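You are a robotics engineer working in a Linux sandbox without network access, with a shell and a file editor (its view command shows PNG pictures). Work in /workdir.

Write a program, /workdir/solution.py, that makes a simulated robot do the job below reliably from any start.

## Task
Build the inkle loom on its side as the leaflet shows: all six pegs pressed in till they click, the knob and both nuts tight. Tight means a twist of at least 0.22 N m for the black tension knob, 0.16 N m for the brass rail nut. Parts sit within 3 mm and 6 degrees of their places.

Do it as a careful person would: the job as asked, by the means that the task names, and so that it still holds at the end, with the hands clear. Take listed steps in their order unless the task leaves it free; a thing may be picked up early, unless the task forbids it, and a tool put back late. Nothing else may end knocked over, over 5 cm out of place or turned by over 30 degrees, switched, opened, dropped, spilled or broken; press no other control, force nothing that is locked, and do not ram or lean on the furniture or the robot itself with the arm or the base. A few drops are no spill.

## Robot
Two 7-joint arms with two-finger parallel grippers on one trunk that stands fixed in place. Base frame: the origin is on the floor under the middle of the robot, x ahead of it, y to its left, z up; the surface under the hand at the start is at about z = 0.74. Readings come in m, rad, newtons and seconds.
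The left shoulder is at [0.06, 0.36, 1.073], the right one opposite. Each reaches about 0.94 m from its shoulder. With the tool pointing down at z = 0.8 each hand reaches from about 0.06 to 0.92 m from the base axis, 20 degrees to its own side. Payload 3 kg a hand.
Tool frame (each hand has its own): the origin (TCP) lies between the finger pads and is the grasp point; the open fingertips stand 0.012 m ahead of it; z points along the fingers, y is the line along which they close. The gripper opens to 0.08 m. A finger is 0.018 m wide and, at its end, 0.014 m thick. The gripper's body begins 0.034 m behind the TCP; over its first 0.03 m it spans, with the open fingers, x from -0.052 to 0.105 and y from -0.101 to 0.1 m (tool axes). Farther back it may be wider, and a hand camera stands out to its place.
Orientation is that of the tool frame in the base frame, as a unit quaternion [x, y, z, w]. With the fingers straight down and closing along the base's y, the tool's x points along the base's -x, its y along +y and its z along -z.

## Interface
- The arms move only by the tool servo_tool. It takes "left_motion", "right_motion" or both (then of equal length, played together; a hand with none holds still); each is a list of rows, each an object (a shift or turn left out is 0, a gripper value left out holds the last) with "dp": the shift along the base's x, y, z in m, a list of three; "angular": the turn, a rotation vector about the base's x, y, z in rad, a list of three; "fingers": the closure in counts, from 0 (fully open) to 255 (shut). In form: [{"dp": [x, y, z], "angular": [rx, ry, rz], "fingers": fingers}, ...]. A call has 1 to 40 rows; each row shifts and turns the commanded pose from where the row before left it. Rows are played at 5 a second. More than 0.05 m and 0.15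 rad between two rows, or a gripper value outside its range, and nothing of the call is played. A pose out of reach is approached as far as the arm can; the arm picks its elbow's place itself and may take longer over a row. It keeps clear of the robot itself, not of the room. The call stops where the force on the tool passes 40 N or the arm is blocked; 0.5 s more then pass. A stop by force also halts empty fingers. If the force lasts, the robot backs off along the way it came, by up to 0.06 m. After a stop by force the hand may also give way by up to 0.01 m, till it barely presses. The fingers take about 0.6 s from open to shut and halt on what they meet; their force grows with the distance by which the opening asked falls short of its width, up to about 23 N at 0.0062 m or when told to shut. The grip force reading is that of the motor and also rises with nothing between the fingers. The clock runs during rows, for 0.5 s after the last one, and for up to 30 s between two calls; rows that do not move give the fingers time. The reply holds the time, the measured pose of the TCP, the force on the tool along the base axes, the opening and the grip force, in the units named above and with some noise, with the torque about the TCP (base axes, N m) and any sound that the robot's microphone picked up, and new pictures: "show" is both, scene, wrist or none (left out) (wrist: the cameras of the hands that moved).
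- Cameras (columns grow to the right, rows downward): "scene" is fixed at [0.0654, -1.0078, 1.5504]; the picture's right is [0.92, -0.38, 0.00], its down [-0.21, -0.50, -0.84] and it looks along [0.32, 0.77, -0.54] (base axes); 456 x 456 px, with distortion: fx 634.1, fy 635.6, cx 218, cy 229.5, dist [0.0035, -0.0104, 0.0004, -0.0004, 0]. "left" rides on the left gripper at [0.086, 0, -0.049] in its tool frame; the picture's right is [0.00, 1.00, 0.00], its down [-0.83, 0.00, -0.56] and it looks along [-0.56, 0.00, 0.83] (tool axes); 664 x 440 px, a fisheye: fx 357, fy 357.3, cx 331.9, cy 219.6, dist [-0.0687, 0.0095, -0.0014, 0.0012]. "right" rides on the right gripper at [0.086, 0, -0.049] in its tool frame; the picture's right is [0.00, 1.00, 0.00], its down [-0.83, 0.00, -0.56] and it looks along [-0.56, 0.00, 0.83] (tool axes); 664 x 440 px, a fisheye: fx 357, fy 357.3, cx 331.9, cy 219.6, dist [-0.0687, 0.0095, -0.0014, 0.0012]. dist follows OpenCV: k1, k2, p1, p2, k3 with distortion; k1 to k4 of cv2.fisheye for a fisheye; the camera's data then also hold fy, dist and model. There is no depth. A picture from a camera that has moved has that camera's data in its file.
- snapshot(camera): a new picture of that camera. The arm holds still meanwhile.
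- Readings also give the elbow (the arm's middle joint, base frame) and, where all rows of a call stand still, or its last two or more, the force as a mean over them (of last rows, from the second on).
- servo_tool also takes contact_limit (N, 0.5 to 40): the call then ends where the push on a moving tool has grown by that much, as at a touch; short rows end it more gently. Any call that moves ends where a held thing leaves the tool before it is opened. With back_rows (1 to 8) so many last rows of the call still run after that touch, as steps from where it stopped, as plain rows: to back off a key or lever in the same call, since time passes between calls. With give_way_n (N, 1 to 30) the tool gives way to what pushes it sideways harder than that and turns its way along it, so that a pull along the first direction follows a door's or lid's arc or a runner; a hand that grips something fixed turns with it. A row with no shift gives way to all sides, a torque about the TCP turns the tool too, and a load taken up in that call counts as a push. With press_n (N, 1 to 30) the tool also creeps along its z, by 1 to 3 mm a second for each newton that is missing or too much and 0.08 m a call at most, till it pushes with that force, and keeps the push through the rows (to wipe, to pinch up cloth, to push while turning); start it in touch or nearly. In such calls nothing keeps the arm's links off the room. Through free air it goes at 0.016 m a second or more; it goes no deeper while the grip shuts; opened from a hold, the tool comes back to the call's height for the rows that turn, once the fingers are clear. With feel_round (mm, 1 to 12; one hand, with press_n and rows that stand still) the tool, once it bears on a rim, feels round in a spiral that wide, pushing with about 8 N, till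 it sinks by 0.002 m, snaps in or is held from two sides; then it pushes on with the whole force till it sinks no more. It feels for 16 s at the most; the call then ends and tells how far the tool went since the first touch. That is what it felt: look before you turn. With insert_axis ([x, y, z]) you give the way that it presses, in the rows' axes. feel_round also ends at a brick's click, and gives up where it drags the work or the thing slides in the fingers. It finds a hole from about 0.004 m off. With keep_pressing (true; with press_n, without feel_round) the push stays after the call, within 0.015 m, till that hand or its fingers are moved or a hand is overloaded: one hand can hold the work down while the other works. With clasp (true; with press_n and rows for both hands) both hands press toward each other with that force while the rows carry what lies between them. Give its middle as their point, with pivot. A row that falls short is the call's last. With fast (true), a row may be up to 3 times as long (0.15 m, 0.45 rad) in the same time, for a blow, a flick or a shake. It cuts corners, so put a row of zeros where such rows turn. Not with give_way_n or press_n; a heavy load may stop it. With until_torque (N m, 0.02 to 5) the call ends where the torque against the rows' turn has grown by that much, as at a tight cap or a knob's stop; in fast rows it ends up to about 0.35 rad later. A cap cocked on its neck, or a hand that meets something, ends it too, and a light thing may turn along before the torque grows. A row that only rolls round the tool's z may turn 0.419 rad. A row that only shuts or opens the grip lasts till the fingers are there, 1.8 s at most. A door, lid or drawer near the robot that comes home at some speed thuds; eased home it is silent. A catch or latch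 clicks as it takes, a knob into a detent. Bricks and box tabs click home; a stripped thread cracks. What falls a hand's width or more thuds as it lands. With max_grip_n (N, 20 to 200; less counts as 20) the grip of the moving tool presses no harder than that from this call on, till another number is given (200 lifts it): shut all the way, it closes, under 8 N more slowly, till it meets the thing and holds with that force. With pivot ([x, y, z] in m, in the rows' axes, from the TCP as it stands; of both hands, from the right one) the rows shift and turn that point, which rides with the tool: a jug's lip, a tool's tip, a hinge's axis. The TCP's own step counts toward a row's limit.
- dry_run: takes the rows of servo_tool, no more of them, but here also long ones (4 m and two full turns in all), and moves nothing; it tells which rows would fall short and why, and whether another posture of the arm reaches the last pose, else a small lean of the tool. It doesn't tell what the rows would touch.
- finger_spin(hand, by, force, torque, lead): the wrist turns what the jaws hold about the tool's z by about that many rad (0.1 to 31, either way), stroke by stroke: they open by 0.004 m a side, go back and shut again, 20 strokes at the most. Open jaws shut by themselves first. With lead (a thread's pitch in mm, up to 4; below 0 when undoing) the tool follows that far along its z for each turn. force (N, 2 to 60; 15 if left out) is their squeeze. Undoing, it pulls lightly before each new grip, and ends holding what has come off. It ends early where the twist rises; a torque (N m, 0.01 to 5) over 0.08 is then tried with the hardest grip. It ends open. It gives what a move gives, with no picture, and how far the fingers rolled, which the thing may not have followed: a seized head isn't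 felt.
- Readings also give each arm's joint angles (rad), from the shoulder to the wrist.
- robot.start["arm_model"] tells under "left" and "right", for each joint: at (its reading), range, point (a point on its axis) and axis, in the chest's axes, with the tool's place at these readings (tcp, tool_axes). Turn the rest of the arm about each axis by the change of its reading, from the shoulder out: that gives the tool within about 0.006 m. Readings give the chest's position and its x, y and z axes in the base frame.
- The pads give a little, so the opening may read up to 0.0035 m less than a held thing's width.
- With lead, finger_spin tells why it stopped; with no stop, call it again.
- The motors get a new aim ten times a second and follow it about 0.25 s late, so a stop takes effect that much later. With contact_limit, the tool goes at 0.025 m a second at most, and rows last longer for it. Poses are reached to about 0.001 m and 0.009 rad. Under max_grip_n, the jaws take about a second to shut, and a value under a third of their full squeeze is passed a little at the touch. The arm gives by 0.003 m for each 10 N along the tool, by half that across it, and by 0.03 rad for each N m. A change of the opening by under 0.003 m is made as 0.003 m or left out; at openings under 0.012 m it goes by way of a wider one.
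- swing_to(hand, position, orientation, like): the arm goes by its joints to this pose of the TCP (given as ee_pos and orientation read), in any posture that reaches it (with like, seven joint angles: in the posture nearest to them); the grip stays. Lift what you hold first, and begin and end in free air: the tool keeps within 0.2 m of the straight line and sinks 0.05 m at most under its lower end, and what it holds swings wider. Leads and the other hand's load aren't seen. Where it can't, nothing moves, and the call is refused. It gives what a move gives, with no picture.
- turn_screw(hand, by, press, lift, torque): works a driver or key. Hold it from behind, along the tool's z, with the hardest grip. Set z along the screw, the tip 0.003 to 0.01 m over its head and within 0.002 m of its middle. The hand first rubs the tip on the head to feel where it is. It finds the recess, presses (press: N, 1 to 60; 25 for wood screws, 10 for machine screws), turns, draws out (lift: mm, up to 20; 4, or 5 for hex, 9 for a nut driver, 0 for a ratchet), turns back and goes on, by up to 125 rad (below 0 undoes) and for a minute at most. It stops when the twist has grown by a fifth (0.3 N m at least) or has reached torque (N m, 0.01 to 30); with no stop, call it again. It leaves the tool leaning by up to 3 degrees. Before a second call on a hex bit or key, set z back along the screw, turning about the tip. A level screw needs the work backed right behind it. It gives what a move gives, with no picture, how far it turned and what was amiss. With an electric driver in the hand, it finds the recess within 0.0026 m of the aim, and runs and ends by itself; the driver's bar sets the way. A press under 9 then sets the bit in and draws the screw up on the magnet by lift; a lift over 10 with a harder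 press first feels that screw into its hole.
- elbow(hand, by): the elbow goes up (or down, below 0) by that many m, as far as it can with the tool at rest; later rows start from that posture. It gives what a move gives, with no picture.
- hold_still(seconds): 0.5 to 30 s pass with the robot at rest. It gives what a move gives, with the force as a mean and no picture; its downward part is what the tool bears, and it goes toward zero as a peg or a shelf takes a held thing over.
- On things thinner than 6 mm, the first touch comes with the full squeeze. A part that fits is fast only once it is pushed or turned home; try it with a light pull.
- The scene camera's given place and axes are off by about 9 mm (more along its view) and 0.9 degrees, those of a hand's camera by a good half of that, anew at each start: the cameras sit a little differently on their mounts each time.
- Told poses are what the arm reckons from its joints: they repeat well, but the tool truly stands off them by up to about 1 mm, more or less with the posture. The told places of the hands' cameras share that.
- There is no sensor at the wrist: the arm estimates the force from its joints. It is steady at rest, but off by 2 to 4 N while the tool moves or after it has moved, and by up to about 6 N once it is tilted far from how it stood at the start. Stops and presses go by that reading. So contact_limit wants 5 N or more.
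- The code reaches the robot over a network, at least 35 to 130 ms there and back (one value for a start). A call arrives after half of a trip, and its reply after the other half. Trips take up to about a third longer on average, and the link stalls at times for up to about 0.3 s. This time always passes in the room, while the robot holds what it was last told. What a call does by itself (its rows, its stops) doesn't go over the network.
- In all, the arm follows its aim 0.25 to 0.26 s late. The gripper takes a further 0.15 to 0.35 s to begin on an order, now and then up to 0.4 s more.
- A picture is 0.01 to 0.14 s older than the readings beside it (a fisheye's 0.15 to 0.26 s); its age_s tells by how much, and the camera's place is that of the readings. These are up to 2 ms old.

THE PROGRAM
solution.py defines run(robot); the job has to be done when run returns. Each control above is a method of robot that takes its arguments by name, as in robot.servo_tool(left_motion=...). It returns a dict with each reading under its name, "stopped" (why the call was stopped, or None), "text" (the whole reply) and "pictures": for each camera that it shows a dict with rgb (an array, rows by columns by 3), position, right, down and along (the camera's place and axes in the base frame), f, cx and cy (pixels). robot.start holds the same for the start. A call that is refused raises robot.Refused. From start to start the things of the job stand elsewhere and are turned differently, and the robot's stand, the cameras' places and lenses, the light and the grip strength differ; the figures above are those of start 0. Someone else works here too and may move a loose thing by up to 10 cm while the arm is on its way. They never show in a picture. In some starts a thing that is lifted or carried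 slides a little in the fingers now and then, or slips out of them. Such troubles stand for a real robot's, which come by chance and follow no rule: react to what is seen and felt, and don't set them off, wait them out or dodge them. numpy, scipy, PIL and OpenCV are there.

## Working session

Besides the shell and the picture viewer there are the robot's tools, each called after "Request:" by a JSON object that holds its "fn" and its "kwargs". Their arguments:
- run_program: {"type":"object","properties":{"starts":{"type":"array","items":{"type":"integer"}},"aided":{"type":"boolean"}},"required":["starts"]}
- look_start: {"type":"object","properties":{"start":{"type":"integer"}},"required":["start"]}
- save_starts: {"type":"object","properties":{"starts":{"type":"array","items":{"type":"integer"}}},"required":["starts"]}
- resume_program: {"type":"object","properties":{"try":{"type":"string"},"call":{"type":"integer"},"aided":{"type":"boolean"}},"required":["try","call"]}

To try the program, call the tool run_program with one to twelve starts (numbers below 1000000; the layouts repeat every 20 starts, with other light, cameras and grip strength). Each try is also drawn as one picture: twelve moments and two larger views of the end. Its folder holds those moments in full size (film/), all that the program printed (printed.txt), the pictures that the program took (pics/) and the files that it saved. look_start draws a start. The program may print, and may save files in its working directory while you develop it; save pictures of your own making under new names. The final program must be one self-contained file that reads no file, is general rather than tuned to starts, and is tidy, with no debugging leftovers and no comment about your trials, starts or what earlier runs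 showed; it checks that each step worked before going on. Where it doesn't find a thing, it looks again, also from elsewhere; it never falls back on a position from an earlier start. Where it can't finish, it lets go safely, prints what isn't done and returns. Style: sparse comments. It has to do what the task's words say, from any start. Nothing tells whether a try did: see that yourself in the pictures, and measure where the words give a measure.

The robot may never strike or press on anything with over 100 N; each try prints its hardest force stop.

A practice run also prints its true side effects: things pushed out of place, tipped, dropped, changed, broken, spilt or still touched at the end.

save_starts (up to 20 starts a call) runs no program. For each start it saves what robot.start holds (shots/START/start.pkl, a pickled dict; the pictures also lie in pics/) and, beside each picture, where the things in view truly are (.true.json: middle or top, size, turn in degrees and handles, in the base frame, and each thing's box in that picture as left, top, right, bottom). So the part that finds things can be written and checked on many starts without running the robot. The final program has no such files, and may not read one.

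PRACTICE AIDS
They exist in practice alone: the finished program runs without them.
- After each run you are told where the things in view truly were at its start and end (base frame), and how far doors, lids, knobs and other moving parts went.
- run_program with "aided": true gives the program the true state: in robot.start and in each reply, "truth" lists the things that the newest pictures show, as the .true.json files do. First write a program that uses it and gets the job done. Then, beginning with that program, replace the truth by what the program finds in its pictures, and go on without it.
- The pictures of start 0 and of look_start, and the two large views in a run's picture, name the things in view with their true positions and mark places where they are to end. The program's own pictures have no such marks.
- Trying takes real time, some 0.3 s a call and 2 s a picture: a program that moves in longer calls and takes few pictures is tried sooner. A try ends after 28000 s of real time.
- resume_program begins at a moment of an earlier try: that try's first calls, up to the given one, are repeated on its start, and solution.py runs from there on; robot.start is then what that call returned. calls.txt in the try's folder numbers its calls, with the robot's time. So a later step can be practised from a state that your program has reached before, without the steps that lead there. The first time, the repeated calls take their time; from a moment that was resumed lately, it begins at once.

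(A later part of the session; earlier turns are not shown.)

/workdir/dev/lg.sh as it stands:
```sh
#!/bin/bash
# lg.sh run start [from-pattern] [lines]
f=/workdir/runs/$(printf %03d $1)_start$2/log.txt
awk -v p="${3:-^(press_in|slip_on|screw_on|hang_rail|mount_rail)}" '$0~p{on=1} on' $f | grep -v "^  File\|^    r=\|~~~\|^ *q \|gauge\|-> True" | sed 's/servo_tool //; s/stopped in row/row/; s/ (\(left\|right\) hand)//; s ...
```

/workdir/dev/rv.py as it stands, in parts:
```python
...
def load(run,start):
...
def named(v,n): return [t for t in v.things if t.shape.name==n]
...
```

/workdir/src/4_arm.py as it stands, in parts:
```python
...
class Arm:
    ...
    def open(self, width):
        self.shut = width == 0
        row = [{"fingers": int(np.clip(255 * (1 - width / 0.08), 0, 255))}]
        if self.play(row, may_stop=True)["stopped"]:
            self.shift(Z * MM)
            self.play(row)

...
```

Request:
{"fn": "run_program", "kwargs": {"starts": [1000,1001,1002,1003,1004,1005,1006,1007,1008,1009,1010,1011], "aided": false}}

```text
start 1000: the program ran to its end; ended at 1471 s after 882 calls; force stops 0; side effects: none; picture: runs/028_start1000/film.png
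truly, at the start (base frame, m): loom frame middle [0.542, 0.001, 0.812], turned 90.0 degrees; steel loom washer middle [0.473, -0.293, 0.758], turned -90.0 degrees; dark tension sleeve middle [0.619, -0.256, 0.785], turned 100.0 degrees; dark side rail middle [0.403, -0.043, 0.763], turned -90.0 degrees; warp peg middle [0.483, 0.282, 0.801], turned -90.0 degrees; warp peg middle [0.483, 0.227, 0.801], turned -90.0 degrees; warp peg middle [0.543, 0.282, 0.801], turned -90.0 degrees; warp peg middle [0.543, 0.227, 0.801], turned -90.0 degrees; warp peg middle [0.603, 0.282, 0.801], turned -90.0 degrees; warp peg middle [0.603, 0.227, 0.801], turned -90.0 degrees; black tension knob middle [0.48, -0.378, 0.758], turned -90.0 degrees; brass rail nut middle [0.549, -0.395, 0.758], turned -108.0 degrees; brass rail nut middle [0.657, -0.328, 0.758], turned -97.0 degrees; warp peg holder middle [0.543, 0.254, 0.759], turned -90.0 degrees; green project board middle [0.533, -0.043, 0.748], turned -90.0 degrees; loom leaflet middle [0.863, 0.049, 0.873], turned -86.0 degrees
truly, at the end (base frame, m): loom frame middle [0.548, -0.004, 0.812], turned 86.0 degrees; dark side rail middle [0.619, -0.008, 0.855], turned -94.0 degrees; warp peg middle [0.534, -0.038, 0.803], turned -95.0 degrees; warp peg middle [0.616, -0.044, 0.803], turned -95.0 degrees; warp peg middle [0.546, 0.127, 0.803], turned -64.0 degrees; warp peg middle [0.623, 0.056, 0.803], turned -94.0 degrees; warp peg middle [0.484, 0.131, 0.803], turned -94.0 degrees; warp peg middle [0.472, -0.033, 0.802], turned -125.0 degrees; brass rail nut middle [0.63, 0.151, 0.869], turned -124.0 degrees; swift arm middle [0.63, 0.692, 0.748], turned -90.0 degrees
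Trying again, as the knob slipped out of the fingers.
The loom is built.

start 1001: the program ran to its end; ended at 1546 s after 930 calls; force stops 0; side effects: none; picture: runs/028_start1001/film.png
truly, at the start (base frame, m): loom frame middle [0.595, 0.075, 0.812], turned -90.0 degrees; steel loom washer middle [0.5, -0.175, 0.758], turned -90.0 degrees; dark tension sleeve middle [0.479, -0.28, 0.785], turned -62.0 degrees; dark side rail middle [0.429, 0.074, 0.763], turned -90.0 degrees; warp peg middle [0.509, 0.4, 0.801], turned -90.0 degrees; warp peg middle [0.509, 0.345, 0.801], turned -90.0 degrees; warp peg middle [0.569, 0.4, 0.801], turned -90.0 degrees; warp peg middle [0.569, 0.345, 0.801], turned -90.0 degrees; warp peg middle [0.629, 0.4, 0.801], turned -90.0 degrees; warp peg middle [0.629, 0.345, 0.801], turned -90.0 degrees; black tension knob middle [0.638, -0.161, 0.758], turned 97.0 degrees; brass rail nut middle [0.662, -0.227, 0.758], turned 104.0 degrees; brass rail nut middle [0.627, -0.294, 0.758], turned -168.0 degrees; warp peg holder middle [0.569, 0.372, 0.759], turned -90.0 degrees; green project board middle [0.559, 0.075, 0.748], turned -90.0 degrees; loom leaflet middle [0.886, 0.031, 0.873], turned -102.0 degrees
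truly, at the end (base frame, m): loom frame middle [0.586, 0.065, 0.812], turned -92.0 degrees; steel loom washer middle [0.631, 0.189, 0.77], turned -91.0 degrees; dark tension sleeve middle [0.632, 0.188, 0.807], turned -19.0 degrees; dark side rail middle [0.515, 0.068, 0.855], turned -92.0 degrees; warp peg middle [0.661, 0.098, 0.803], turned -92.0 degrees; warp peg middle [0.655, -0.067, 0.803], turned -92.0 degrees; warp peg middle [0.512, 0.003, 0.803], turned -77.0 degrees; warp peg middle [0.592, -0.065, 0.803], turned -92.0 degrees; warp peg middle [0.516, 0.102, 0.803], turned -92.0 degrees; warp peg middle [0.598, 0.1, 0.803], turned -92.0 degrees; black tension knob middle [0.632, 0.189, 0.85], turned 71.0 degrees; brass rail nut middle [0.52, 0.227, 0.869], turned 125.0 degrees; brass rail nut middle [0.509, -0.092, 0.869], turned 171.0 degrees; swift arm middle [0.63, 0.792, 0.748], turned -90.0 degrees; warp peg holder middle [0.569, 0.372, 0.759], turned -90.0 degrees
Trying again, as the nut is not where it was.
The loom is built.

start 1002: the program ran to its end; ended at 1742 s after 1049 calls; force stops 0; side effects: none; picture: runs/028_start1002/film.png
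truly, at the start (base frame, m): loom frame middle [0.492, 0.011, 0.812], turned -78.0 degrees; steel loom washer middle [0.375, -0.223, 0.758], turned -90.0 degrees; dark tension sleeve middle [0.396, -0.336, 0.785], turned -175.0 degrees; dark side rail middle [0.272, 0.159, 0.76], turned 95.0 degrees; warp peg middle [0.385, 0.352, 0.801], turned -90.0 degrees; warp peg middle [0.385, 0.297, 0.801], turned -90.0 degrees; warp peg middle [0.445, 0.352, 0.801], turned -90.0 degrees; warp peg middle [0.445, 0.297, 0.801], turned -90.0 degrees; warp peg middle [0.505, 0.352, 0.801], turned -90.0 degrees; warp peg middle [0.505, 0.297, 0.801], turned -90.0 degrees; black tension knob middle [0.558, -0.295, 0.758], turned 124.0 degrees; brass rail nut middle [0.528, -0.37, 0.752], turned 3.0 degrees; brass rail nut middle [0.563, -0.224, 0.758], turned 22.0 degrees; warp peg holder middle [0.445, 0.325, 0.759], turned -90.0 degrees; green project board middle [0.435, 0.027, 0.748], turned -90.0 degrees; loom leaflet middle [0.752, -0.083, 0.873], turned -91.0 degrees
truly, at the end (base frame, m): loom frame middle [0.482, 0.015, 0.812], turned -83.0 degrees; steel loom washer middle [0.509, 0.144, 0.77], turned -95.0 degrees; dark tension sleeve middle [0.509, 0.144, 0.807], turned 174.0 degrees; dark side rail middle [0.411, 0.007, 0.855], turned 97.0 degrees; warp peg middle [0.552, 0.059, 0.804], turned -124.0 degrees; warp peg middle [0.572, -0.105, 0.803], turned -94.0 degrees; warp peg middle [0.489, 0.051, 0.803], turned -110.0 degrees; warp peg middle [0.509, -0.113, 0.804], turned -94.0 degrees; warp peg middle [0.408, 0.041, 0.803], turned -110.0 degrees; warp peg middle [0.42, -0.058, 0.803], turned -94.0 degrees; black tension knob middle [0.509, 0.144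, 0.85], turned 95.0 degrees; brass rail nut middle [0.432, -0.153, 0.869], turned 179.0 degrees; brass rail nut middle [0.392, 0.165, 0.869], turned -5.0 degrees; swift arm middle [0.53, 0.742, 0.748], turned -90.0 degrees; swift knob middle [0.64, 0.667, 0.757], turned -90.0 degrees; warp peg holder middle [0.445, 0.325, 0.759], turned -90.0 degrees
Trying again, as the nut slipped out of the fingers.
The loom is built.

start 1003: the program ran to its end; ended at 1681 s after 993 calls; force stops 0; side effects: none; picture: runs/028_start1003/film.png
truly, at the start (base frame, m): loom frame middle [0.468, 0.074, 0.812], turned -88.0 degrees; steel loom washer middle [0.379, -0.178, 0.758], turned -88.0 degrees; dark tension sleeve middle [0.567, -0.288, 0.785], turned -22.0 degrees; dark side rail middle [0.286, 0.138, 0.762], turned -99.0 degrees; warp peg middle [0.373, 0.397, 0.801], turned -88.0 degrees; warp peg middle [0.374, 0.342, 0.801], turned -88.0 degrees; warp peg middle [0.433, 0.398, 0.801], turned -88.0 degrees; warp peg middle [0.434, 0.343, 0.801], turned -88.0 degrees; warp peg middle [0.493, 0.4, 0.801], turned -88.0 degrees; warp peg middle [0.494, 0.345, 0.801], turned -88.0 degrees; black tension knob middle [0.501, -0.197, 0.758], turned -3.0 degrees; brass rail nut middle [0.385, -0.336, 0.748], turned 14.0 degrees; brass rail nut middle [0.397, -0.225, 0.758], turned -45.0 degrees; warp peg holder middle [0.434, 0.371, 0.759], turned -88.0 degrees; loom leaflet middle [0.765, 0.1, 0.873], turned -96.0 degrees; swift knob middle [0.64, 0.717, 0.757], turned -90.0 degrees
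truly, at the end (base frame, m): loom frame middle [0.459, 0.07, 0.812], turned -92.0 degrees; steel loom washer middle [0.506, 0.193, 0.77], turned -92.0 degrees; dark tension sleeve middle [0.506, 0.193, 0.807], turned -10.0 degrees; dark side rail middle [0.388, 0.074, 0.855], turned -92.0 degrees; warp peg middle [0.534, 0.102, 0.803], turned -92.0 degrees; warp peg middle [0.527, -0.063, 0.803], turned -136.0 degrees; warp peg middle [0.471, 0.105, 0.803], turned -92.0 degrees; warp peg middle [0.464, -0.06, 0.803], turned -138.0 degrees; warp peg middle [0.39, 0.108, 0.803], turned -107.0 degrees; warp peg middle [0.385, 0.008, 0.803], turned -92.0 degrees; black tension knob middle [0.506, 0.194, 0.85], turned -15.0 degrees; brass rail nut middle [0.381, -0.086, 0.869], turned -92.0 degrees; brass rail nut middle [0.395, 0.233, 0.869], turned -50.0 degrees; warp peg holder middle [0.434, 0.371, 0.759], turned -88.0 degrees
The loom is built.

start 1004: the program ran to its end; ended at 5331 s after 3547 calls; force stops 0; side effects: none; picture: runs/028_start1004/film.png
truly, at the start (base frame, m): loom frame middle [0.571, 0.127, 0.812], turned -90.0 degrees; steel loom washer middle [0.475, -0.123, 0.758], turned -90.0 degrees; dark tension sleeve middle [0.482, -0.287, 0.754], turned 179.0 degrees; dark side rail middle [0.385, -0.001, 0.762], turned 80.0 degrees; warp peg middle [0.485, 0.452, 0.801], turned -90.0 degrees; warp peg middle [0.485, 0.397, 0.801], turned -90.0 degrees; warp peg middle [0.545, 0.452, 0.801], turned -90.0 degrees; warp peg middle [0.545, 0.397, 0.801], turned -90.0 degrees; warp peg middle [0.605, 0.452, 0.801], turned -90.0 degrees; warp peg middle [0.605, 0.397, 0.801], turned -90.0 degrees; black tension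 knob middle [0.654, -0.212, 0.758], turned 119.0 degrees; brass rail nut middle [0.676, -0.147, 0.758], turned 100.0 degrees; brass rail nut middle [0.541, -0.157, 0.758], turned 88.0 degrees; warp peg holder middle [0.545, 0.424, 0.759], turned -90.0 degrees; green project board middle [0.535, 0.127, 0.748], turned -90.0 degrees
truly, at the end (base frame, m): loom frame middle [0.569, 0.128, 0.812], turned -90.0 degrees; steel loom washer middle [0.611, 0.252, 0.77], turned -91.0 degrees; dark tension sleeve middle [0.61, 0.253, 0.807], turned 3.0 degrees; dark side rail middle [0.385, -0.002, 0.762], turned 80.0 degrees; warp peg middle [0.643, 0.163, 0.803], turned -90.0 degrees; warp peg middle [0.643, -0.002, 0.803], turned -90.0 degrees; warp peg middle [0.498, 0.063, 0.803], turned -91.0 degrees; warp peg middle [0.58, -0.002, 0.803], turned -90.0 degrees; warp peg middle [0.498, 0.163, 0.803], turned -90.0 degrees; warp peg middle [0.58, 0.163, 0.803], turned -90.0 degrees; black tension knob middle [0.574, -0.083, 0.758], turned -153.0 degrees; brass rail nut middle [0.676, -0.147, 0.758], turned 100.0 degrees; brass rail nut middle [0.541, -0.157, 0.758], turned 88.0 degrees; warp peg holder middle [0.545, 0.425, 0.759], turned -90.0 degrees; swift arm middle [0.63, 0.842, 0.748], turned -90.0 degrees
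Trying again, as the knob won't stand upright.
Trying again, as the knob won't stand upright.
Trying again, as the knob won't stand upright.
Trying again, as the knob won't stand upright.
Trying again, as the knob won't stand upright.
Trying again, as the knob won't stand upright.
Trying again, as the knob won't stand upright.
Trying again, as the knob won't stand upright.
Trying again, as the knob won't stand upright.
Giving up, as the knob won't stand upright. Not done: knob, rail, nut, nut.

start 1005: the program ran to its end; ended at 1852 s after 1033 calls; force stops 0; side effects: none; picture: runs/028_start1005/film.png
truly, at the start (base frame, m): loom frame middle [0.471, -0.073, 0.812], turned -90.0 degrees; steel loom washer middle [0.375, -0.323, 0.758], turned -90.0 degrees; dark tension sleeve middle [0.502, -0.341, 0.785], turned -38.0 degrees; dark side rail middle [0.329, -0.022, 0.763], turned 85.0 degrees; warp peg middle [0.385, 0.252, 0.801], turned -90.0 degrees; warp peg middle [0.385, 0.197, 0.801], turned -90.0 degrees; warp peg middle [0.445, 0.252, 0.801], turned -90.0 degrees; warp peg middle [0.445, 0.197, 0.801], turned -90.0 degrees; warp peg middle [0.505, 0.252, 0.801], turned -90.0 degrees; warp peg middle [0.505, 0.197, 0.801], turned -90.0 degrees; black tension knob middle [0.408, -0.456, 0.75], turned -32.0 degrees; brass rail nut middle [0.366, -0.381, 0.758], turned 111.0 degrees; brass rail nut middle [0.541, -0.283, 0.758], turned 12.0 degrees; warp peg holder middle [0.445, 0.224, 0.759], turned -90.0 degrees; loom leaflet middle [0.781, -0.052, 0.873], turned -101.0 degrees; green project board middle [0.435, -0.073, 0.748], turned -90.0 degrees
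truly, at the end (base frame, m): loom frame middle [0.461, -0.07, 0.812], turned -96.0 degrees; steel loom washer middle [0.515, 0.05, 0.77], turned -95.0 degrees; dark tension sleeve middle [0.514, 0.05, 0.807], turned -44.0 degrees; dark side rail middle [0.389, -0.064, 0.855], turned 84.0 degrees; warp peg middle [0.538, -0.043, 0.803], turned -83.0 degrees; warp peg middle [0.522, -0.207, 0.803], turned -96.0 degrees; warp peg middle [0.475, -0.037, 0.803], turned -96.0 degrees; warp peg middle [0.459, -0.201, 0.803], turned -96.0 degrees; warp peg middle [0.393, -0.029, 0.803], turned -95.0 degrees; warp peg middle [0.384, -0.128, 0.803], turned -96.0 degrees; black tension knob middle [0.515, 0.05, 0.85], turned 43.0 degrees; brass rail nut middle [0.405, 0.096, 0.869], turned 148.0 degrees; brass rail nut middle [0.374, -0.223, 0.869], turned -42.0 degrees; swift arm middle [0.53, 0.642, 0.748], turned -90.0 degrees; swift knob middle [0.64, 0.567, 0.757], turned -90.0 degrees; brass collar middle [0.64, 0.637, 0.746], turned -90.0 degrees
The loom is built.

start 1006: the program ran to its end; ended at 1577 s after 917 calls; force stops 0; side effects: none; picture: runs/028_start1006/film.png
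truly, at the start (base frame, m): loom frame middle [0.468, 0.061, 0.812], turned 91.0 degrees; steel loom washer middle [0.375, -0.173, 0.758], turned -90.0 degrees; dark tension sleeve middle [0.579, -0.223, 0.785], turned 172.0 degrees; dark side rail middle [0.26, 0.058, 0.752], turned -89.0 degrees; warp peg middle [0.385, 0.402, 0.801], turned -90.0 degrees; warp peg middle [0.385, 0.347, 0.801], turned -90.0 degrees; warp peg middle [0.445, 0.402, 0.801], turned -90.0 degrees; warp peg middle [0.445, 0.347, 0.801], turned -90.0 degrees; warp peg middle [0.505, 0.402, 0.801], turned -90.0 degrees; warp peg middle [0.505, 0.347, 0.801], turned -90.0 degrees; black tension knob middle [0.359, -0.237, 0.758], turned 178.0 degrees; brass rail nut middle [0.424, -0.157, 0.758], turned 46.0 degrees; brass rail nut middle [0.355, -0.307, 0.748], turned -63.0 degrees; warp peg holder middle [0.445, 0.374, 0.759], turned -90.0 degrees; loom leaflet middle [0.777, 0.036, 0.873], turned -94.0 degrees; green project board middle [0.435, 0.077, 0.748], turned -90.0 degrees
truly, at the end (base frame, m): loom frame middle [0.457, 0.072, 0.812], turned 86.0 degrees; steel loom washer middle [0.407, -0.051, 0.77], turned -95.0 degrees; dark tension sleeve middle [0.407, -0.051, 0.807], turned 167.0 degrees; dark side rail middle [0.528, 0.067, 0.855], turned -94.0 degrees; warp peg middle [0.444, 0.037, 0.804], turned -94.0 degrees; warp peg middle [0.525, 0.032, 0.803], turned -94.0 degrees; warp peg middle [0.455, 0.202, 0.803], turned -110.0 degrees; warp peg middle [0.532, 0.132, 0.803], turned -95.0 degrees; warp peg middle [0.392, 0.206, 0.803], turned -95.0 degrees; warp peg middle [0.381, 0.042, 0.803], turned -109.0 degrees; black tension knob middle [0.407, -0.05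, 0.85], turned 150.0 degrees; brass rail nut middle [0.517, -0.093, 0.869], turned 22.0 degrees; brass rail nut middle [0.539, 0.226, 0.869], turned -87.0 degrees; swift arm middle [0.53, 0.792, 0.748], turned -90.0 degrees; warp peg holder middle [0.445, 0.375, 0.759], turned -90.0 degrees; swift knob middle [0.64, 0.717, 0.757], turned -90.0 degrees
The loom is built.

start 1007: the program ran to its end; ended at 1736 s after 1066 calls; force stops 0; side effects: none; picture: runs/028_start1007/film.png
truly, at the start (base frame, m): loom frame middle [0.462, 0.068, 0.812], turned -91.0 degrees; steel loom washer middle [0.362, -0.181, 0.758], turned -91.0 degrees; dark tension sleeve middle [0.558, -0.207, 0.785], turned 148.0 degrees; dark side rail middle [0.296, 0.07, 0.763], turned -91.0 degrees; warp peg middle [0.382, 0.394, 0.801], turned -91.0 degrees; warp peg middle [0.381, 0.339, 0.801], turned -91.0 degrees; warp peg middle [0.442, 0.393, 0.801], turned -91.0 degrees; warp peg middle [0.441, 0.338, 0.801], turned -91.0 degrees; warp peg middle [0.502, 0.392, 0.801], turned -91.0 degrees; warp peg middle [0.501, 0.337, 0.801], turned -91.0 degrees; black tension knob middle [0.486, -0.183, 0.758], turned -71.0 degrees; brass rail nut middle [0.569, -0.151, 0.758], turned -87.0 degrees; brass rail nut middle [0.419, -0.318, 0.748], turned 56.0 degrees; green project board middle [0.426, 0.068, 0.748], turned -91.0 degrees; loom leaflet middle [0.738, 0.002, 0.873], turned -97.0 degrees; warp peg holder middle [0.441, 0.366, 0.759], turned -91.0 degrees
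truly, at the end (base frame, m): loom frame middle [0.447, 0.075, 0.812], turned -97.0 degrees; steel loom washer middle [0.504, 0.194, 0.77], turned -96.0 degrees; dark tension sleeve middle [0.504, 0.194, 0.807], turned 142.0 degrees; dark side rail middle [0.377, 0.085, 0.855], turned -97.0 degrees; warp peg middle [0.525, 0.101, 0.803], turned -98.0 degrees; warp peg middle [0.505, -0.063, 0.803], turned -127.0 degrees; warp peg middle [0.369, 0.019, 0.803], turned -82.0 degrees; warp peg middle [0.442, -0.055, 0.803], turned -96.0 degrees; warp peg middle [0.381, 0.119, 0.803], turned -112.0 degrees; warp peg middle [0.463, 0.109, 0.803], turned -143.0 degrees; black tension knob middle [0.504, 0.194, 0.85], turned -108.0 degrees; brass rail nut middle [0.397, 0.243, 0.869], turned -122.0 degrees; brass rail nut middle [0.357, -0.075, 0.869], turned 91.0 degrees; warp peg holder middle [0.441, 0.366, 0.759], turned -91.0 degrees
Trying again, as the nut slipped out of the fingers.
Trying again, as the nut is not where it was.
The loom is built.

start 1008: the program ran to its end; ended at 2112 s after 1216 calls; force stops 0; side effects: none; picture: runs/028_start1008/film.png
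truly, at the start (base frame, m): loom frame middle [0.462, 0.024, 0.812], turned -91.0 degrees; steel loom washer middle [0.364, -0.225, 0.758], turned -91.0 degrees; dark tension sleeve middle [0.548, -0.272, 0.785], turned 143.0 degrees; dark side rail middle [0.296, 0.026, 0.763], turned -91.0 degrees; warp peg middle [0.379, 0.35, 0.801], turned -91.0 degrees; warp peg middle [0.379, 0.295, 0.801], turned -91.0 degrees; warp peg middle [0.439, 0.35, 0.801], turned -91.0 degrees; warp peg middle [0.439, 0.295, 0.801], turned -91.0 degrees; warp peg middle [0.499, 0.349, 0.801], turned -91.0 degrees; warp peg middle [0.499, 0.294, 0.801], turned -91.0 degrees; black tension knob middle [0.403, -0.285, 0.758], turned 97.0 degrees; brass rail nut middle [0.563, -0.207, 0.758], turned -72.0 degrees; brass rail nut middle [0.517, -0.322, 0.758], turned -142.0 degrees; warp peg holder middle [0.439, 0.322, 0.759], turned -91.0 degrees; green project board middle [0.426, 0.025, 0.748], turned -91.0 degrees; loom leaflet middle [0.745, 0.13, 0.873], turned -89.0 degrees
truly, at the end (base frame, m): loom frame middle [0.442, 0.035, 0.812], turned -96.0 degrees; dark tension sleeve middle [0.497, 0.155, 0.807], turned 167.0 degrees; dark side rail middle [0.372, 0.044, 0.855], turned -97.0 degrees; warp peg middle [0.52, 0.062, 0.803], turned -112.0 degrees; warp peg middle [0.501, -0.102, 0.803], turned -96.0 degrees; warp peg middle [0.457, 0.069, 0.802], turned -95.0 degrees; warp peg middle [0.439, -0.095, 0.802], turned -81.0 degrees; warp peg middle [0.376, 0.078, 0.802], turned -96.0 degrees; warp peg middle [0.364, -0.021, 0.803], turned -96.0 degrees; black tension knob middle [0.498, 0.155, 0.85], turned 7.0 degrees; brass rail nut middle [0.354, -0.115, 0.869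], turned -144.0 degrees; brass rail nut middle [0.39, 0.202, 0.869], turned -111.0 degrees; swift arm middle [0.53, 0.742, 0.748], turned -90.0 degrees; warp peg holder middle [0.439, 0.322, 0.759], turned -90.0 degrees
Trying again, as the rail slipped out of the fingers.
Trying again, as it found no way there; nothing moved.
Trying again, as the nut slipped out of the fingers.
Trying again, as the left hand was stopped on its way.
The loom is built.

start 1009: the program ran to its end; ended at 1475 s after 837 calls; force stops 0; side effects: none; picture: runs/028_start1009/film.png
truly, at the start (base frame, m): loom frame middle [0.542, -0.087, 0.812], turned 81.0 degrees; steel loom washer middle [0.436, -0.326, 0.758], turned -89.0 degrees; dark tension sleeve middle [0.579, -0.423, 0.785], turned -97.0 degrees; dark side rail middle [0.376, 0.192, 0.759], turned -88.0 degrees; warp peg middle [0.437, 0.249, 0.801], turned -89.0 degrees; warp peg middle [0.438, 0.194, 0.801], turned -89.0 degrees; warp peg middle [0.497, 0.25, 0.801], turned -89.0 degrees; warp peg middle [0.498, 0.195, 0.801], turned -89.0 degrees; warp peg middle [0.557, 0.251, 0.801], turned -89.0 degrees; warp peg middle [0.558, 0.196, 0.801], turned -89.0 degrees; black tension knob middle [0.472, -0.466, 0.748], turned 18.0 degrees; brass rail nut middle [0.482, -0.351, 0.758], turned -13.0 degrees; brass rail nut middle [0.547, -0.368, 0.758], turned -83.0 degrees; warp peg holder middle [0.498, 0.223, 0.759], turned -89.0 degrees; green project board middle [0.492, -0.075, 0.748], turned -89.0 degrees; loom leaflet middle [0.837, -0.066, 0.873], turned -73.0 degrees
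truly, at the end (base frame, m): loom frame middle [0.542, -0.094, 0.812], turned 74.0 degrees; steel loom washer middle [0.468, -0.203, 0.77], turned -95.0 degrees; dark tension sleeve middle [0.467, -0.203, 0.807], turned -104.0 degrees; dark side rail middle [0.61, -0.113, 0.855], turned -106.0 degrees; warp peg middle [0.522, -0.125, 0.803], turned -96.0 degrees; warp peg middle [0.566, 0.034, 0.804], turned -96.0 degrees; warp peg middle [0.627, -0.05, 0.802], turned -95.0 degrees; warp peg middle [0.505, 0.051, 0.803], turned -96.0 degrees; warp peg middle [0.461, -0.108, 0.803], turned -111.0 degrees; black tension knob middle [0.467, -0.203, 0.85], turned -16.0 degrees; swift arm middle [0.58, 0.642, 0.748], turned -90.0 degrees; swift knob middle [0.69, 0.567, 0.757], turned -90.0 degrees
The loom is built.

start 1010: the program ran to its end; ended at 1465 s after 842 calls; force stops 0; side effects: none; picture: runs/028_start1010/film.png
truly, at the start (base frame, m): loom frame middle [0.532, -0.023, 0.812], turned -102.0 degrees; steel loom washer middle [0.408, -0.278, 0.758], turned -91.0 degrees; dark tension sleeve middle [0.615, -0.334, 0.785], turned 96.0 degrees; dark side rail middle [0.342, -0.027, 0.763], turned -91.0 degrees; warp peg middle [0.427, 0.297, 0.801], turned -91.0 degrees; warp peg middle [0.426, 0.242, 0.801], turned -91.0 degrees; warp peg middle [0.487, 0.296, 0.801], turned -91.0 degrees; warp peg middle [0.486, 0.241, 0.801], turned -91.0 degrees; warp peg middle [0.547, 0.295, 0.801], turned -91.0 degrees; warp peg middle [0.546, 0.24, 0.801], turned -91.0 degrees; black tension knob middle [0.553, -0.264, 0.758], turned 63.0 degrees; brass rail nut middle [0.493, -0.361, 0.758], turned 6.0 degrees; brass rail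 nut middle [0.557, -0.398, 0.758], turned -14.0 degrees; warp peg holder middle [0.487, 0.268, 0.759], turned -91.0 degrees; loom leaflet middle [0.816, -0.006, 0.873], turned -92.0 degrees; green project board middle [0.472, -0.029, 0.748], turned -91.0 degrees
truly, at the end (base frame, m): loom frame middle [0.526, -0.017, 0.812], turned -107.0 degrees; steel loom washer middle [0.602, 0.092, 0.77], turned -95.0 degrees; dark tension sleeve middle [0.602, 0.091, 0.807], turned 92.0 degrees; dark side rail middle [0.457, 0.003, 0.855], turned -107.0 degrees; warp peg middle [0.607, -0.004, 0.803], turned -94.0 degrees; warp peg middle [0.56, -0.163, 0.803], turned -95.0 degrees; warp peg middle [0.439, -0.059, 0.803], turned -65.0 degrees; warp peg middle [0.499, -0.145, 0.803], turned -95.0 degrees; warp peg middle [0.468, 0.037, 0.803], turned -80.0 degrees; warp peg middle [0.546, 0.014, 0.804], turned -95.0 degrees; black tension knob middle [0.602, 0.091, 0.85], turned 32.0 degrees; brass rail nut middle [0.503, 0.157, 0.869], turned -20.0 degrees; brass rail nut middle [0.412, -0.15, 0.869], turned -39.0 degrees; swift arm middle [0.58, 0.692, 0.748], turned -90.0 degrees; swift knob middle [0.69, 0.617, 0.757], turned -90.0 degrees; brass collar middle [0.69, 0.687, 0.746], turned -90.0 degrees
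The loom is built.

start 1011: the program ran to its end; ended at 1601 s after 930 calls; force stops 0; side effects: none; picture: runs/028_start1011/film.png
truly, at the start (base frame, m): loom frame middle [0.492, -0.076, 0.812], turned -87.0 degrees; steel loom washer middle [0.425, -0.323, 0.758], turned -90.0 degrees; dark tension sleeve middle [0.626, -0.165, 0.785], turned -106.0 degrees; dark side rail middle [0.315, -0.023, 0.754], turned -90.0 degrees; warp peg middle [0.435, 0.252, 0.801], turned -90.0 degrees; warp peg middle [0.435, 0.197, 0.801], turned -90.0 degrees; warp peg middle [0.495, 0.252, 0.801], turned -90.0 degrees; warp peg middle [0.495, 0.197, 0.801], turned -90.0 degrees; warp peg middle [0.555, 0.252, 0.801], turned -90.0 degrees; warp peg middle [0.555, 0.197, 0.801], turned -90.0 degrees; black tension knob middle [0.468, -0.458, 0.75], turned 4.0 degrees; brass rail nut middle [0.522, -0.346, 0.758], turned -164.0 degrees; brass rail nut middle [0.607, -0.415, 0.758], turned -155.0 degrees; warp peg holder middle [0.495, 0.225, 0.759], turned -90.0 degrees; loom leaflet middle [0.797, -0.109, 0.873], turned -91.0 degrees; green project board middle [0.485, -0.073, 0.748], turned -90.0 degrees
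truly, at the end (base frame, m): loom frame middle [0.481, -0.074, 0.812], turned -91.0 degrees; steel loom washer middle [0.525, 0.051, 0.77], turned -78.0 degrees; dark tension sleeve middle [0.523, 0.051, 0.807], turned -109.0 degrees; dark side rail middle [0.411, -0.073, 0.855], turned -91.0 degrees; warp peg middle [0.555, -0.039, 0.803], turned -93.0 degrees; warp peg middle [0.554, -0.204, 0.803], turned -78.0 degrees; warp peg middle [0.492, -0.039, 0.803], turned -93.0 degrees; warp peg middle [0.491, -0.204, 0.803], turned -93.0 degrees; warp peg middle [0.41, -0.038, 0.803], turned -94.0 degrees; warp peg middle [0.409, -0.138, 0.803], turned -168.0 degrees; black tension knob middle [0.524, 0.051, 0.85], turned 131.0 degrees; brass rail nut middle [0.412, 0.087, 0.869], turned -162.0 degrees; brass rail nut middle [0.408, -0.233, 0.869], turned 179.0 degrees; swift arm middle [0.58, 0.642, 0.748], turned -90.0 degrees
Trying again, as the nut slipped out of the fingers.
The loom is built.
```

View /workdir/runs/028_start1004/film.png

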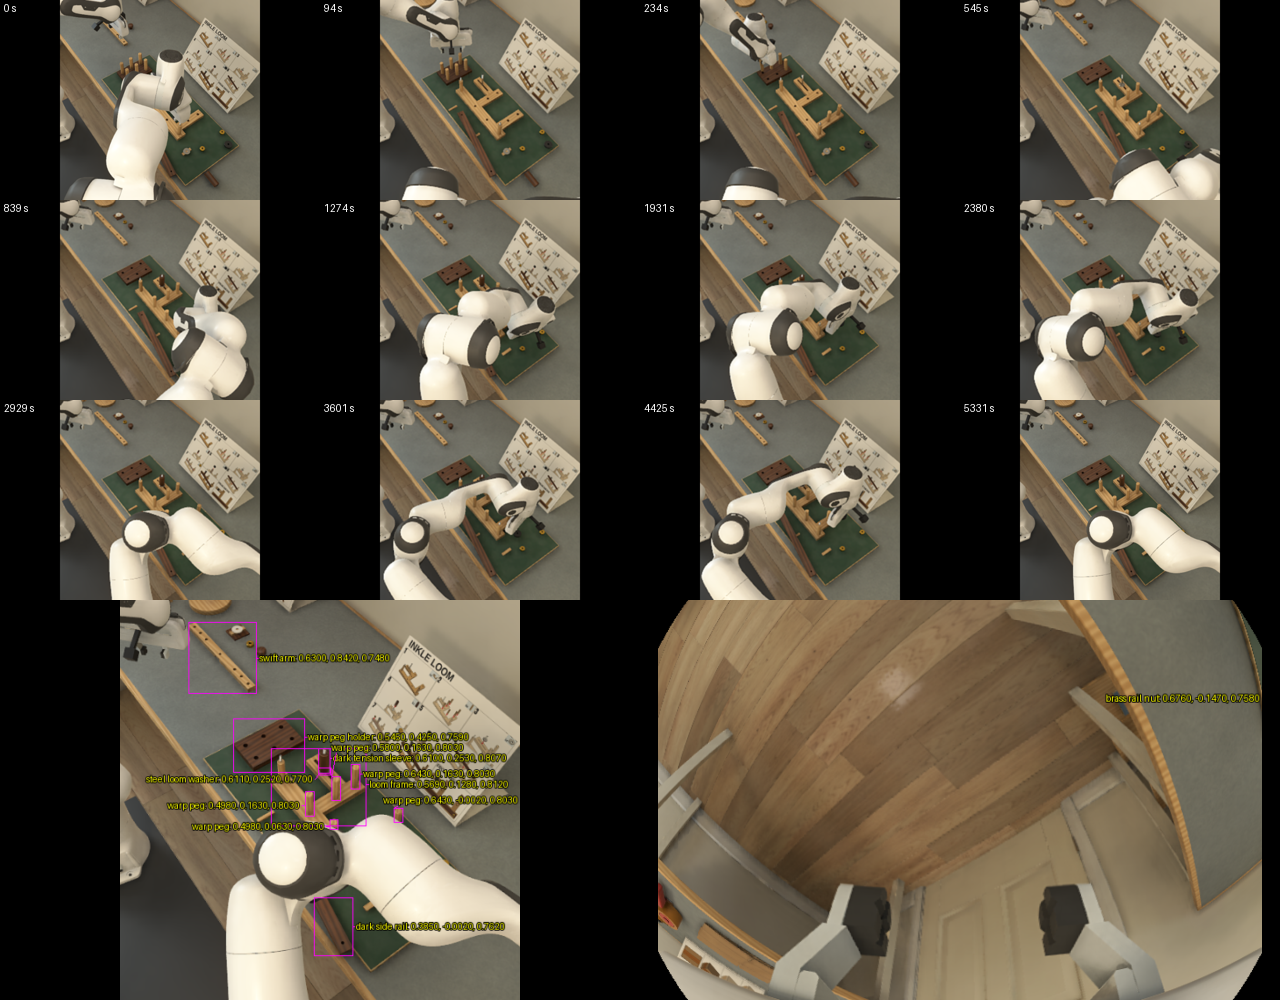

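```bash
cd /workdir; ls runs/028_start1004/pics | head -20; ls runs/028_start1004/pics | wc -l; cat runs/028_start1004/pics/$(ls runs/028_start1004/pics | grep json | sed -n 50p); cat dev/off.py; cat dev/rv.py
```

```text
000_left.json
000_left.png
000_right.json
000_right.png
000_scene.json
000_scene.png
009_right.json
009_right.png
015_right.json
015_right.png
021_right.json
021_right.png
027_right.json
027_right.png
034_right.json
034_right.png
039_right.json
039_right.png
047_right.json
047_right.png
596
{"position": [0.5931, -0.1658, 0.8691], "right": [-0.9657, -0.2597, -0.001], "down": [-0.2147, 0.7964, 0.5655], "along": [-0.1461, 0.5462, -0.8248], "f": 357.0, "cx": 331.9, "cy": 219.6, "fy": 357.3, "dist": [-0.0687, 0.0095, -0.0014, 0.0012], "model": "fisheye", "age_s": 0.224}from rv import *
class Fake:
    class Refused(Exception): pass
    def __init__(s,start): s.start=pickle.load(open(f'/workdir/shots/{int(start)%20}/start.pkl','rb'))
def job_at(V,n,start):
    j=Job(Fake(start)); v=V[n]
    j.board.put(v.things[0].T)
    old=[t for t in v.things if t.shape.name not in ('floor','rests','leaflet')]
    for t,s in zip(j.things[3:],old): t.put(s.T)
    for t in j.things[5:]:
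        if t.position[2]>0.8 and Scene([Thing(LOOM,j.frame.T)]).distances(t.position[None]).min()<0: t.put(t.T,j.frame)
    return j
from dl import *
import sol
SH={s.name:s for s in (FRAME,BOARD,FLOOR,RESTS,LEAFLET_ROOM,HOLDER,PEG,WASHER,SLEEVE,KNOB,NUT,RAIL)}
def load(run,start):
    d=pickle.load(open(f'/workdir/runs/{run:03d}_start{start}/views.pkl','rb')); lens={}
    for k,(e,g) in d['lens'].items(): lens[k]=Lens(); lens[k].error,lens[k].grey=e,g
    V={}
    for x in d['views']:
        if x['picture']['rgb'].ndim<3: x['picture']['rgb']=cv2.imdecode(x['picture']['rgb'],1)
        v=View(x['picture'],Thing(finger_shape(x['opening']),x['T']),lens[x['side']]); v.truth=x['truth']; v.side=x['side']
        v.things=[Thing(SH[n],T) for n,T,held in x['things']]; v.held=[t for t,(n,T,h) in zip(v.things,x['things']) if h]; V[x['n']]=v
    return V
def named(v,n): return [t for t in v.things if t.shape.name==n]
def over(v,nxt=None,names=None,g=0.8):
    im=bgr(v,g); things=(nxt or v).things
    for t in things:
        if t.shape.name in ('leaflet',) or (names and t.shape.name not in names) or t.position[2]<0.5: continue
        try: local,n,seen,w,kind=match_edges(v,t,[o for o in things if o is not t and o.shape.name not in('floor','leaflet')],2)
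        except Exception as e: continue
        for u in v.project(apply(t.T,local)): cv2.circle(im,(int(u[0]*16),int(u[1]*16)),6,(0,0,255),-1,cv2.LINE_AA,4)
    return im
if __name__=='__main__':
    ims=[]
    for a in sys.argv[2:]:
        r,s,ns=a.split(':'); V=load(int(r),s)
        for n in map(int,ns.split(',')): ims.append(label(over(V[n],V.get(n+1) if sys.argv[1]=='next' else None) if sys.argv[1]!='raw' else bgr(V[n],0.8),f'{s} p{n}'))
    grid(ims,2 if len(ims)<=4 else 3,'a.png',1 if len(ims)<=4 else 0.75)
```

```bash
cd /workdir/dev; cat dl.py | head -30; cat > t18.py <<'E'
from off import *
V=load(27,24); print(len(V))
# find the view when the sleeve is on
for n,v in V.items():
    s=named(v,'sleeve')[0]; k=named(v,'knob')[0]
    print(n,v.side,(s.position*1000).round(),(k.position*1000).round(),[t.shape.name for t in v.held]) if 45<n<80 else 0
E
python3 t18.py; ./lg.sh 27 24 "^screw_on knob" 40
```

```text
import sys,pickle,time,glob,os; sys.path.insert(0,'/workdir/dev')
from sol import *
np.set_printoptions(precision=3,suppress=True,linewidth=200)
STARTS=sorted(int(os.path.basename(f)[:-4]) for f in glob.glob('/workdir/data/[0-9]*.pkl'))
def data(s):
    d=pickle.load(open(f'/workdir/data/{s}.pkl','rb')); lens={'left':Lens(),'right':Lens()}
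    f=f'/workdir/data/lens{s}.pkl'
    if os.path.exists(f): lens=pickle.load(open(f,'rb'))
    d['lens']=lens
    d['v']={k:View(x['picture'],Thing(finger_shape(x['opening']),x['T']),lens[x['side']]) for k,x in d['views'].items()}
    d['get']=lambda n:[t for t in d['truth'] if t['name']==n]
    return d
def bgr(v,g=1.0): return (255*(np.clip(v.rgb[:,:,::-1],0,255)/255)**g).astype(np.uint8).copy()
def grid(ims,nc,out,sc=1):
    ims=[cv2.resize(i,None,fx=sc,fy=sc,interpolation=cv2.INTER_AREA if sc<1 else cv2.INTER_CUBIC) for i in ims]
    ims=[cv2.cvtColor(i,cv2.COLOR_GRAY2BGR) if i.ndim==2 else i for i in ims]
    H=max(i.shape[0] for i in ims);W=max(i.shape[1] for i in ims)
    ims=[cv2.copyMakeBorder(i,0,H-i.shape[0],0,W-i.shape[1],0) for i in ims]
    while len(ims)%nc: ims.append(np.zeros_like(ims[0]))
    cv2.imwrite('/workdir/dev/'+out,np.vstack([np.hstack(ims[i:i+nc]) for i in range(0,len(ims),nc)]))
def label(im,t): cv2.putText(im,str(t),(3,14),0,0.5,(0,255,255),1); return im
def world(d):
    g=d['get']; f=g('loom frame')[0]; R=rot(Z*np.radians(f['yaw'])); o=np.array(f['centre'])-R@[0,0.071,0]; o[2]=FRAME_Z
    b=g('green project board')[0]; h=g('warp peg holder')[0]; r=g('dark side rail')[0]
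    w=dict(frame=Thing(FRAME,pose(o,R)),board=Thing(BOARD,pose([*b['centre'][:2],BOARD_Z],rot(Z*np.radians(b['yaw']+90)))),
      holder=Thing(HOLDER,pose([*h['centre'][:2],0.768],rot(Z*np.radians(h['yaw']+90)))),rail=Thing(RAIL,pose(r['centre'],rot(Z*np.radians(r['yaw'])))))
    for i,p in enumerate(g('warp peg')): w[f'peg{i}']=Thing(PEG,pose([*p['centre'][:2],0.847]))
    S={'steel loom washer':WASHER,'dark tension sleeve':SLEEVE,'black tension knob':KNOB,'brass rail nut':NUT}
    for i,p in enumerate(d['parts']): w[f'part{i}']=Thing(S[p['name']],pose(np.array(p['centre'])+Z*0.003*(S[p['name']] in (KNOB,NUT))))
    return w
107
46 right [613. 252. 913.] [ 658. -211.  758.] ['sleeve']
47 right [613. 252. 826.] [ 658. -211.  758.] []
48 right [612. 252. 807.] [ 658. -211.  758.] []
49 right [612. 252. 807.] [ 658. -211.  758.] []
50 right [612. 252. 807.] [ 655. -212.  761.] []
51 right [612. 252. 807.] [ 655. -212.  761.] []
52 right [612. 252. 807.] [ 476. -203.  762.] []
53 right [612. 252. 807.] [ 476. -203.  762.] []
54 left [612. 252. 807.] [ 477. -203.  761.] []
55 left [612. 252. 807.] [ 477. -203.  761.] []
56 left [612. 252. 807.] [612. 252. 888.] ['knob']
57 left [613. 253. 807.] [612. 253. 861.] []
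58 left [611. 252. 807.] [612. 252. 859.] []
59 left [611. 251. 807.] [611. 251. 856.] []
60 left [610. 250. 807.] [610. 250. 854.] []
61 left [609. 249. 807.] [609. 249. 853.] []
62 left [609. 248. 807.] [609. 248. 853.] []
63 left [609. 248. 807.] [609. 247. 853.] []
64 left [610. 249. 807.] [610. 249. 854.] []
65 right [610. 249. 807.] [610. 249. 854.] []
66 right [610. 249. 807.] [610. 249. 854.] []
67 left [610. 249. 807.] [610. 249. 854.] []
68 left [610. 249. 807.] [610. 249. 854.] []
69 left [610. 249. 807.] [610. 249. 854.] ['rail']
70 left [611. 249. 807.] [611. 249. 854.] ['rail']
71 left [611. 249. 807.] [611. 249. 854.] []
72 right [611. 249. 807.] [611. 249. 853.] []
73 right [611. 249. 807.] [611. 249. 853.] []
74 left [611. 249. 807.] [611. 249. 853.] []
75 left [611. 249. 807.] [611. 249. 853.] []
76 left [611. 249. 807.] [611. 249. 853.] ['nut']
77 left [610. 249. 807.] [610. 249. 854.] []
78 left [611. 250. 807.] [611. 250. 854.] []
79 left [610. 253. 807.] [610. 253. 854.] []
screw_on knob (-125, 113) #487p47
 fetch knob (-125, 113) #487p47
  find knob #487p47
   examine knob #487p47
    recognise knob q0.55 [ 655.3 -211.7 761.3] err[1.3 0.3 0.3] tilt 0.0/0
    recognise nut q0.73 [ 542. -156.8 761.4] err[1. 0.2 0.4] tilt 0.0/0
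    recognise nut q0.76 [ 677.2 -146.6 761.5] err[1.2 0.4 0.5] tilt 0.0/0
  pick knob right yaw0.26 pitch0.00 lean-0.00 local[0. 0. 4.] m-0.01 #499p49
   fit knob q0.51 moved [-0.1 0. 0.1] turn [ 0. 0. -0.] err[1.2 0.3 0.4] tilt 0.0/0 p51
    #522 right [ 654.9 -211.7 764.8] F [-1.0, -0.1, 0.8] Tz -0.07 w 0.0365 
  lay right (-125, 113) #523p51
   set_down right #523p51
     #529 right [ 476.2 -203.1 764.9] F [-0.6, -0.1, -0.6] Tz -0.01 w 0.0365 row 7: touch
     #530 right [ 476.2 -203.2 764.9] F [-0.6, -0.2, -0.4] Tz -0.02 w 0.0365 row 1: touch
  find knob #533p51
   examine knob #533p51
    recognise knob q0.54 [ 476.8 -203.1 761.2] err[ 1.8 -0.1 0.2] tilt 0.0/0
    recognise nut q0.72 [ 542.7 -156.5 761.3] err[1.7 0.5 0.3] tilt 0.0/0
  pick knob left yaw0.00 pitch0.00 lean-0.00 local[0. 0. 4.] m-0.09 #545p53
   fit knob q0.47 moved [ 0.2 -0.1 0.5]  err[ 2. -0.2 0.8] tilt 0.0/0 p55
    #568 left [ 477.3 -203. 765.7] F [1.1, -1.3, -0.2] Tz 0.08 w 0.0365 
 engage left (-125, 113) #569p55
  fit_best knob q0.67 moved [ 0.2 -0.6 0.3] turn [-0.4 -0.1] err[ 1.5 1. -0.3] tilt 0.4/0 p56
  fit frame q0.89 moved [ 0.6 0.1 -0.1] turn [-0. 0. 0.1] err[ 1.2 0.4 -0.5] tilt 0.0/0 p56
   #581 left [612.2 253.2 865. ] F [0.5, -0.1, 0.1] Tz 0.06 w 0.0365 row 6: touch
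   #582 left [612.2 253.2 865. ] F [0.3, -0.5, 0.2] Tz 0.04 w 0.0365 row 1: touch
  #583 left [612.2 253.2 865. ] F [0.2, -0.5, 0.5] Tz 0.04 w 0.0365 row 3: touch
  #584 finger_spin left [611. 253.3 861.6] F [-0.2, -0.4, -0.2] Tz 0.16 w 0.0569 fingers rolled: 12.566 strokes: 5
  fit frame q0.85 moved [-0.9 -0.6 0.3] turn [-0. -0. 0.2] err[ 1.3 0. -0.2] tilt 0.0/0 p57
  fit_best knob q0.51 moved [112.3 125.8 89.7] turn [0.1 0. ] err[0.6 0.3 1. ] tilt 0.1/0 p57
  -> 5.191
  #589 finger_spin left [611. 252.2 859.4] F [-0.5, 0.3, -0.9] Tz 0.19 w 0.0559 fingers rolled: 12.566 strokes: 5
  fit frame q0.85 moved [-0.9 -1.3 -0.2] turn [-0. -0. -0.1] err[ 0.4 -0.3 -0.3] tilt 0.0/0 p58
  fit_best knob q0.54 moved [112.2 125.7 87.1] turn [ 0.4 -0.1] err[ 0.6 -0.1 0.3] tilt 0.4/0 p58
  -> 2.597
  #598 finger_spin left [610.1 251.2 857.1] F [0.0, 0.8, -0.5] Tz 0.04 w 0.0569 fingers rolled: 12.566 strokes: 5
  fit frame q0.86 moved [-0.7 -1.2 0.1] turn [-0. -0. -0.1] err[ 0.7 -0.6 -0.3] tilt 0.0/0 p59
  fit_best knob q0.53 moved [112.5 125.5 84.7] turn [ 0.2 -0. ] err[ 1.1 -0.5 0.9] tilt 0.2/0 p59
  -> 0.172
  #607 finger_spin left [610.1 250.2 857.3] F [-1.2, 0.6, 0.3] Tz 0.09 w 0.0571 the twist at the wrist rose to the torque asked for fingers rolled: 0.
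```

```bash
cd /workdir/runs/028_start1004/pics; python3 - <<'E'
import json,glob,numpy as np
for f in sorted(glob.glob('*.json'),key=lambda f:int(f.split('_')[0]))[60:110]:
    d=json.load(open(f)); p=np.array(d['position']);a=np.array(d['along']); t=p+a*(0.76-p[2])/a[2]
    print(f,(p*1000).round(),(t*1000).round())
E
```

```text
676_right.json [ 595. -165.  871.] [576. -91. 760.]
713_right.json [443. -26. 901.] [576. -83. 760.]
719_right.json [ 548. -224.  901.] [574. -81. 760.]
726_right.json [ 443. -117.  923.] [574. -81. 760.]
734_right.json [ 595. -166.  870.] [576. -94. 760.]
760_right.json [441. -26. 902.] [576. -84. 760.]
767_right.json [ 548. -224.  902.] [574. -80. 760.]
774_right.json [ 442. -117.  922.] [573. -81. 760.]
781_right.json [ 595. -166.  870.] [575. -93. 760.]
810_right.json [443. -27. 903.] [576. -83. 760.]
816_right.json [ 548. -224.  902.] [574. -81. 760.]
823_right.json [ 442. -117.  923.] [574. -82. 760.]
830_right.json [ 594. -165.  869.] [576. -94. 760.]
866_left.json [ 415.  128. 1147.] [454. 128. 760.]
875_right.json [442. -26. 903.] [577. -83. 760.]
881_right.json [ 548. -223.  902.] [575. -80. 760.]
888_right.json [ 442. -118.  923.] [574. -82. 760.]
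895_right.json [ 595. -166.  870.] [575. -93. 760.]
929_right.json [442. -27. 902.] [575. -84. 760.]
935_right.json [ 548. -224.  902.] [573. -79. 760.]
942_right.json [ 442. -117.  922.] [575. -82. 760.]
949_right.json [ 596. -166.  870.] [576. -94. 760.]
971_right.json [441. -25. 902.] [574. -83. 760.]
977_right.json [ 549. -223.  902.] [575. -79. 760.]
984_right.json [ 443. -117.  922.] [573. -81. 760.]
992_right.json [ 594. -166.  870.] [576. -94. 760.]
1024_right.json [442. -25. 902.] [574. -81. 760.]
1030_right.json [ 548. -224.  902.] [574. -80. 760.]
1038_right.json [ 442. -118.  923.] [573. -82. 760.]
1045_right.json [ 594. -166.  869.] [575. -94. 760.]
1074_right.json [442. -26. 900.] [574. -83. 760.]
1081_right.json [ 549. -223.  900.] [575. -81. 760.]
1088_right.json [ 442. -117.  923.] [574. -81. 760.]
1095_right.json [ 596. -166.  870.] [576. -94. 760.]
1127_right.json [442. -26. 900.] [574. -83. 760.]
1134_right.json [ 547. -224.  901.] [573. -82. 760.]
1141_right.json [ 443. -118.  922.] [574. -82. 760.]
1148_right.json [ 595. -166.  869.] [576. -94. 760.]
1177_left.json [ 415.  127. 1147.] [453. 128. 760.]
1185_right.json [441. -26. 902.] [575. -82. 760.]
1191_right.json [ 548. -223.  901.] [573. -81. 760.]
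1198_right.json [ 441. -117.  921.] [572. -81. 760.]
1205_right.json [ 594. -165.  871.] [575. -92. 760.]
1238_right.json [442. -27. 901.] [576. -83. 760.]
1244_right.json [ 548. -223.  901.] [574. -82. 760.]
1251_right.json [ 443. -118.  922.] [575. -82. 760.]
1258_right.json [ 595. -165.  870.] [576. -92. 760.]
1286_right.json [443. -25. 902.] [576. -83. 760.]
1292_right.json [ 549. -222.  901.] [575. -80. 760.]
1299_right.json [ 444. -118.  922.] [574. -81. 760.]
```

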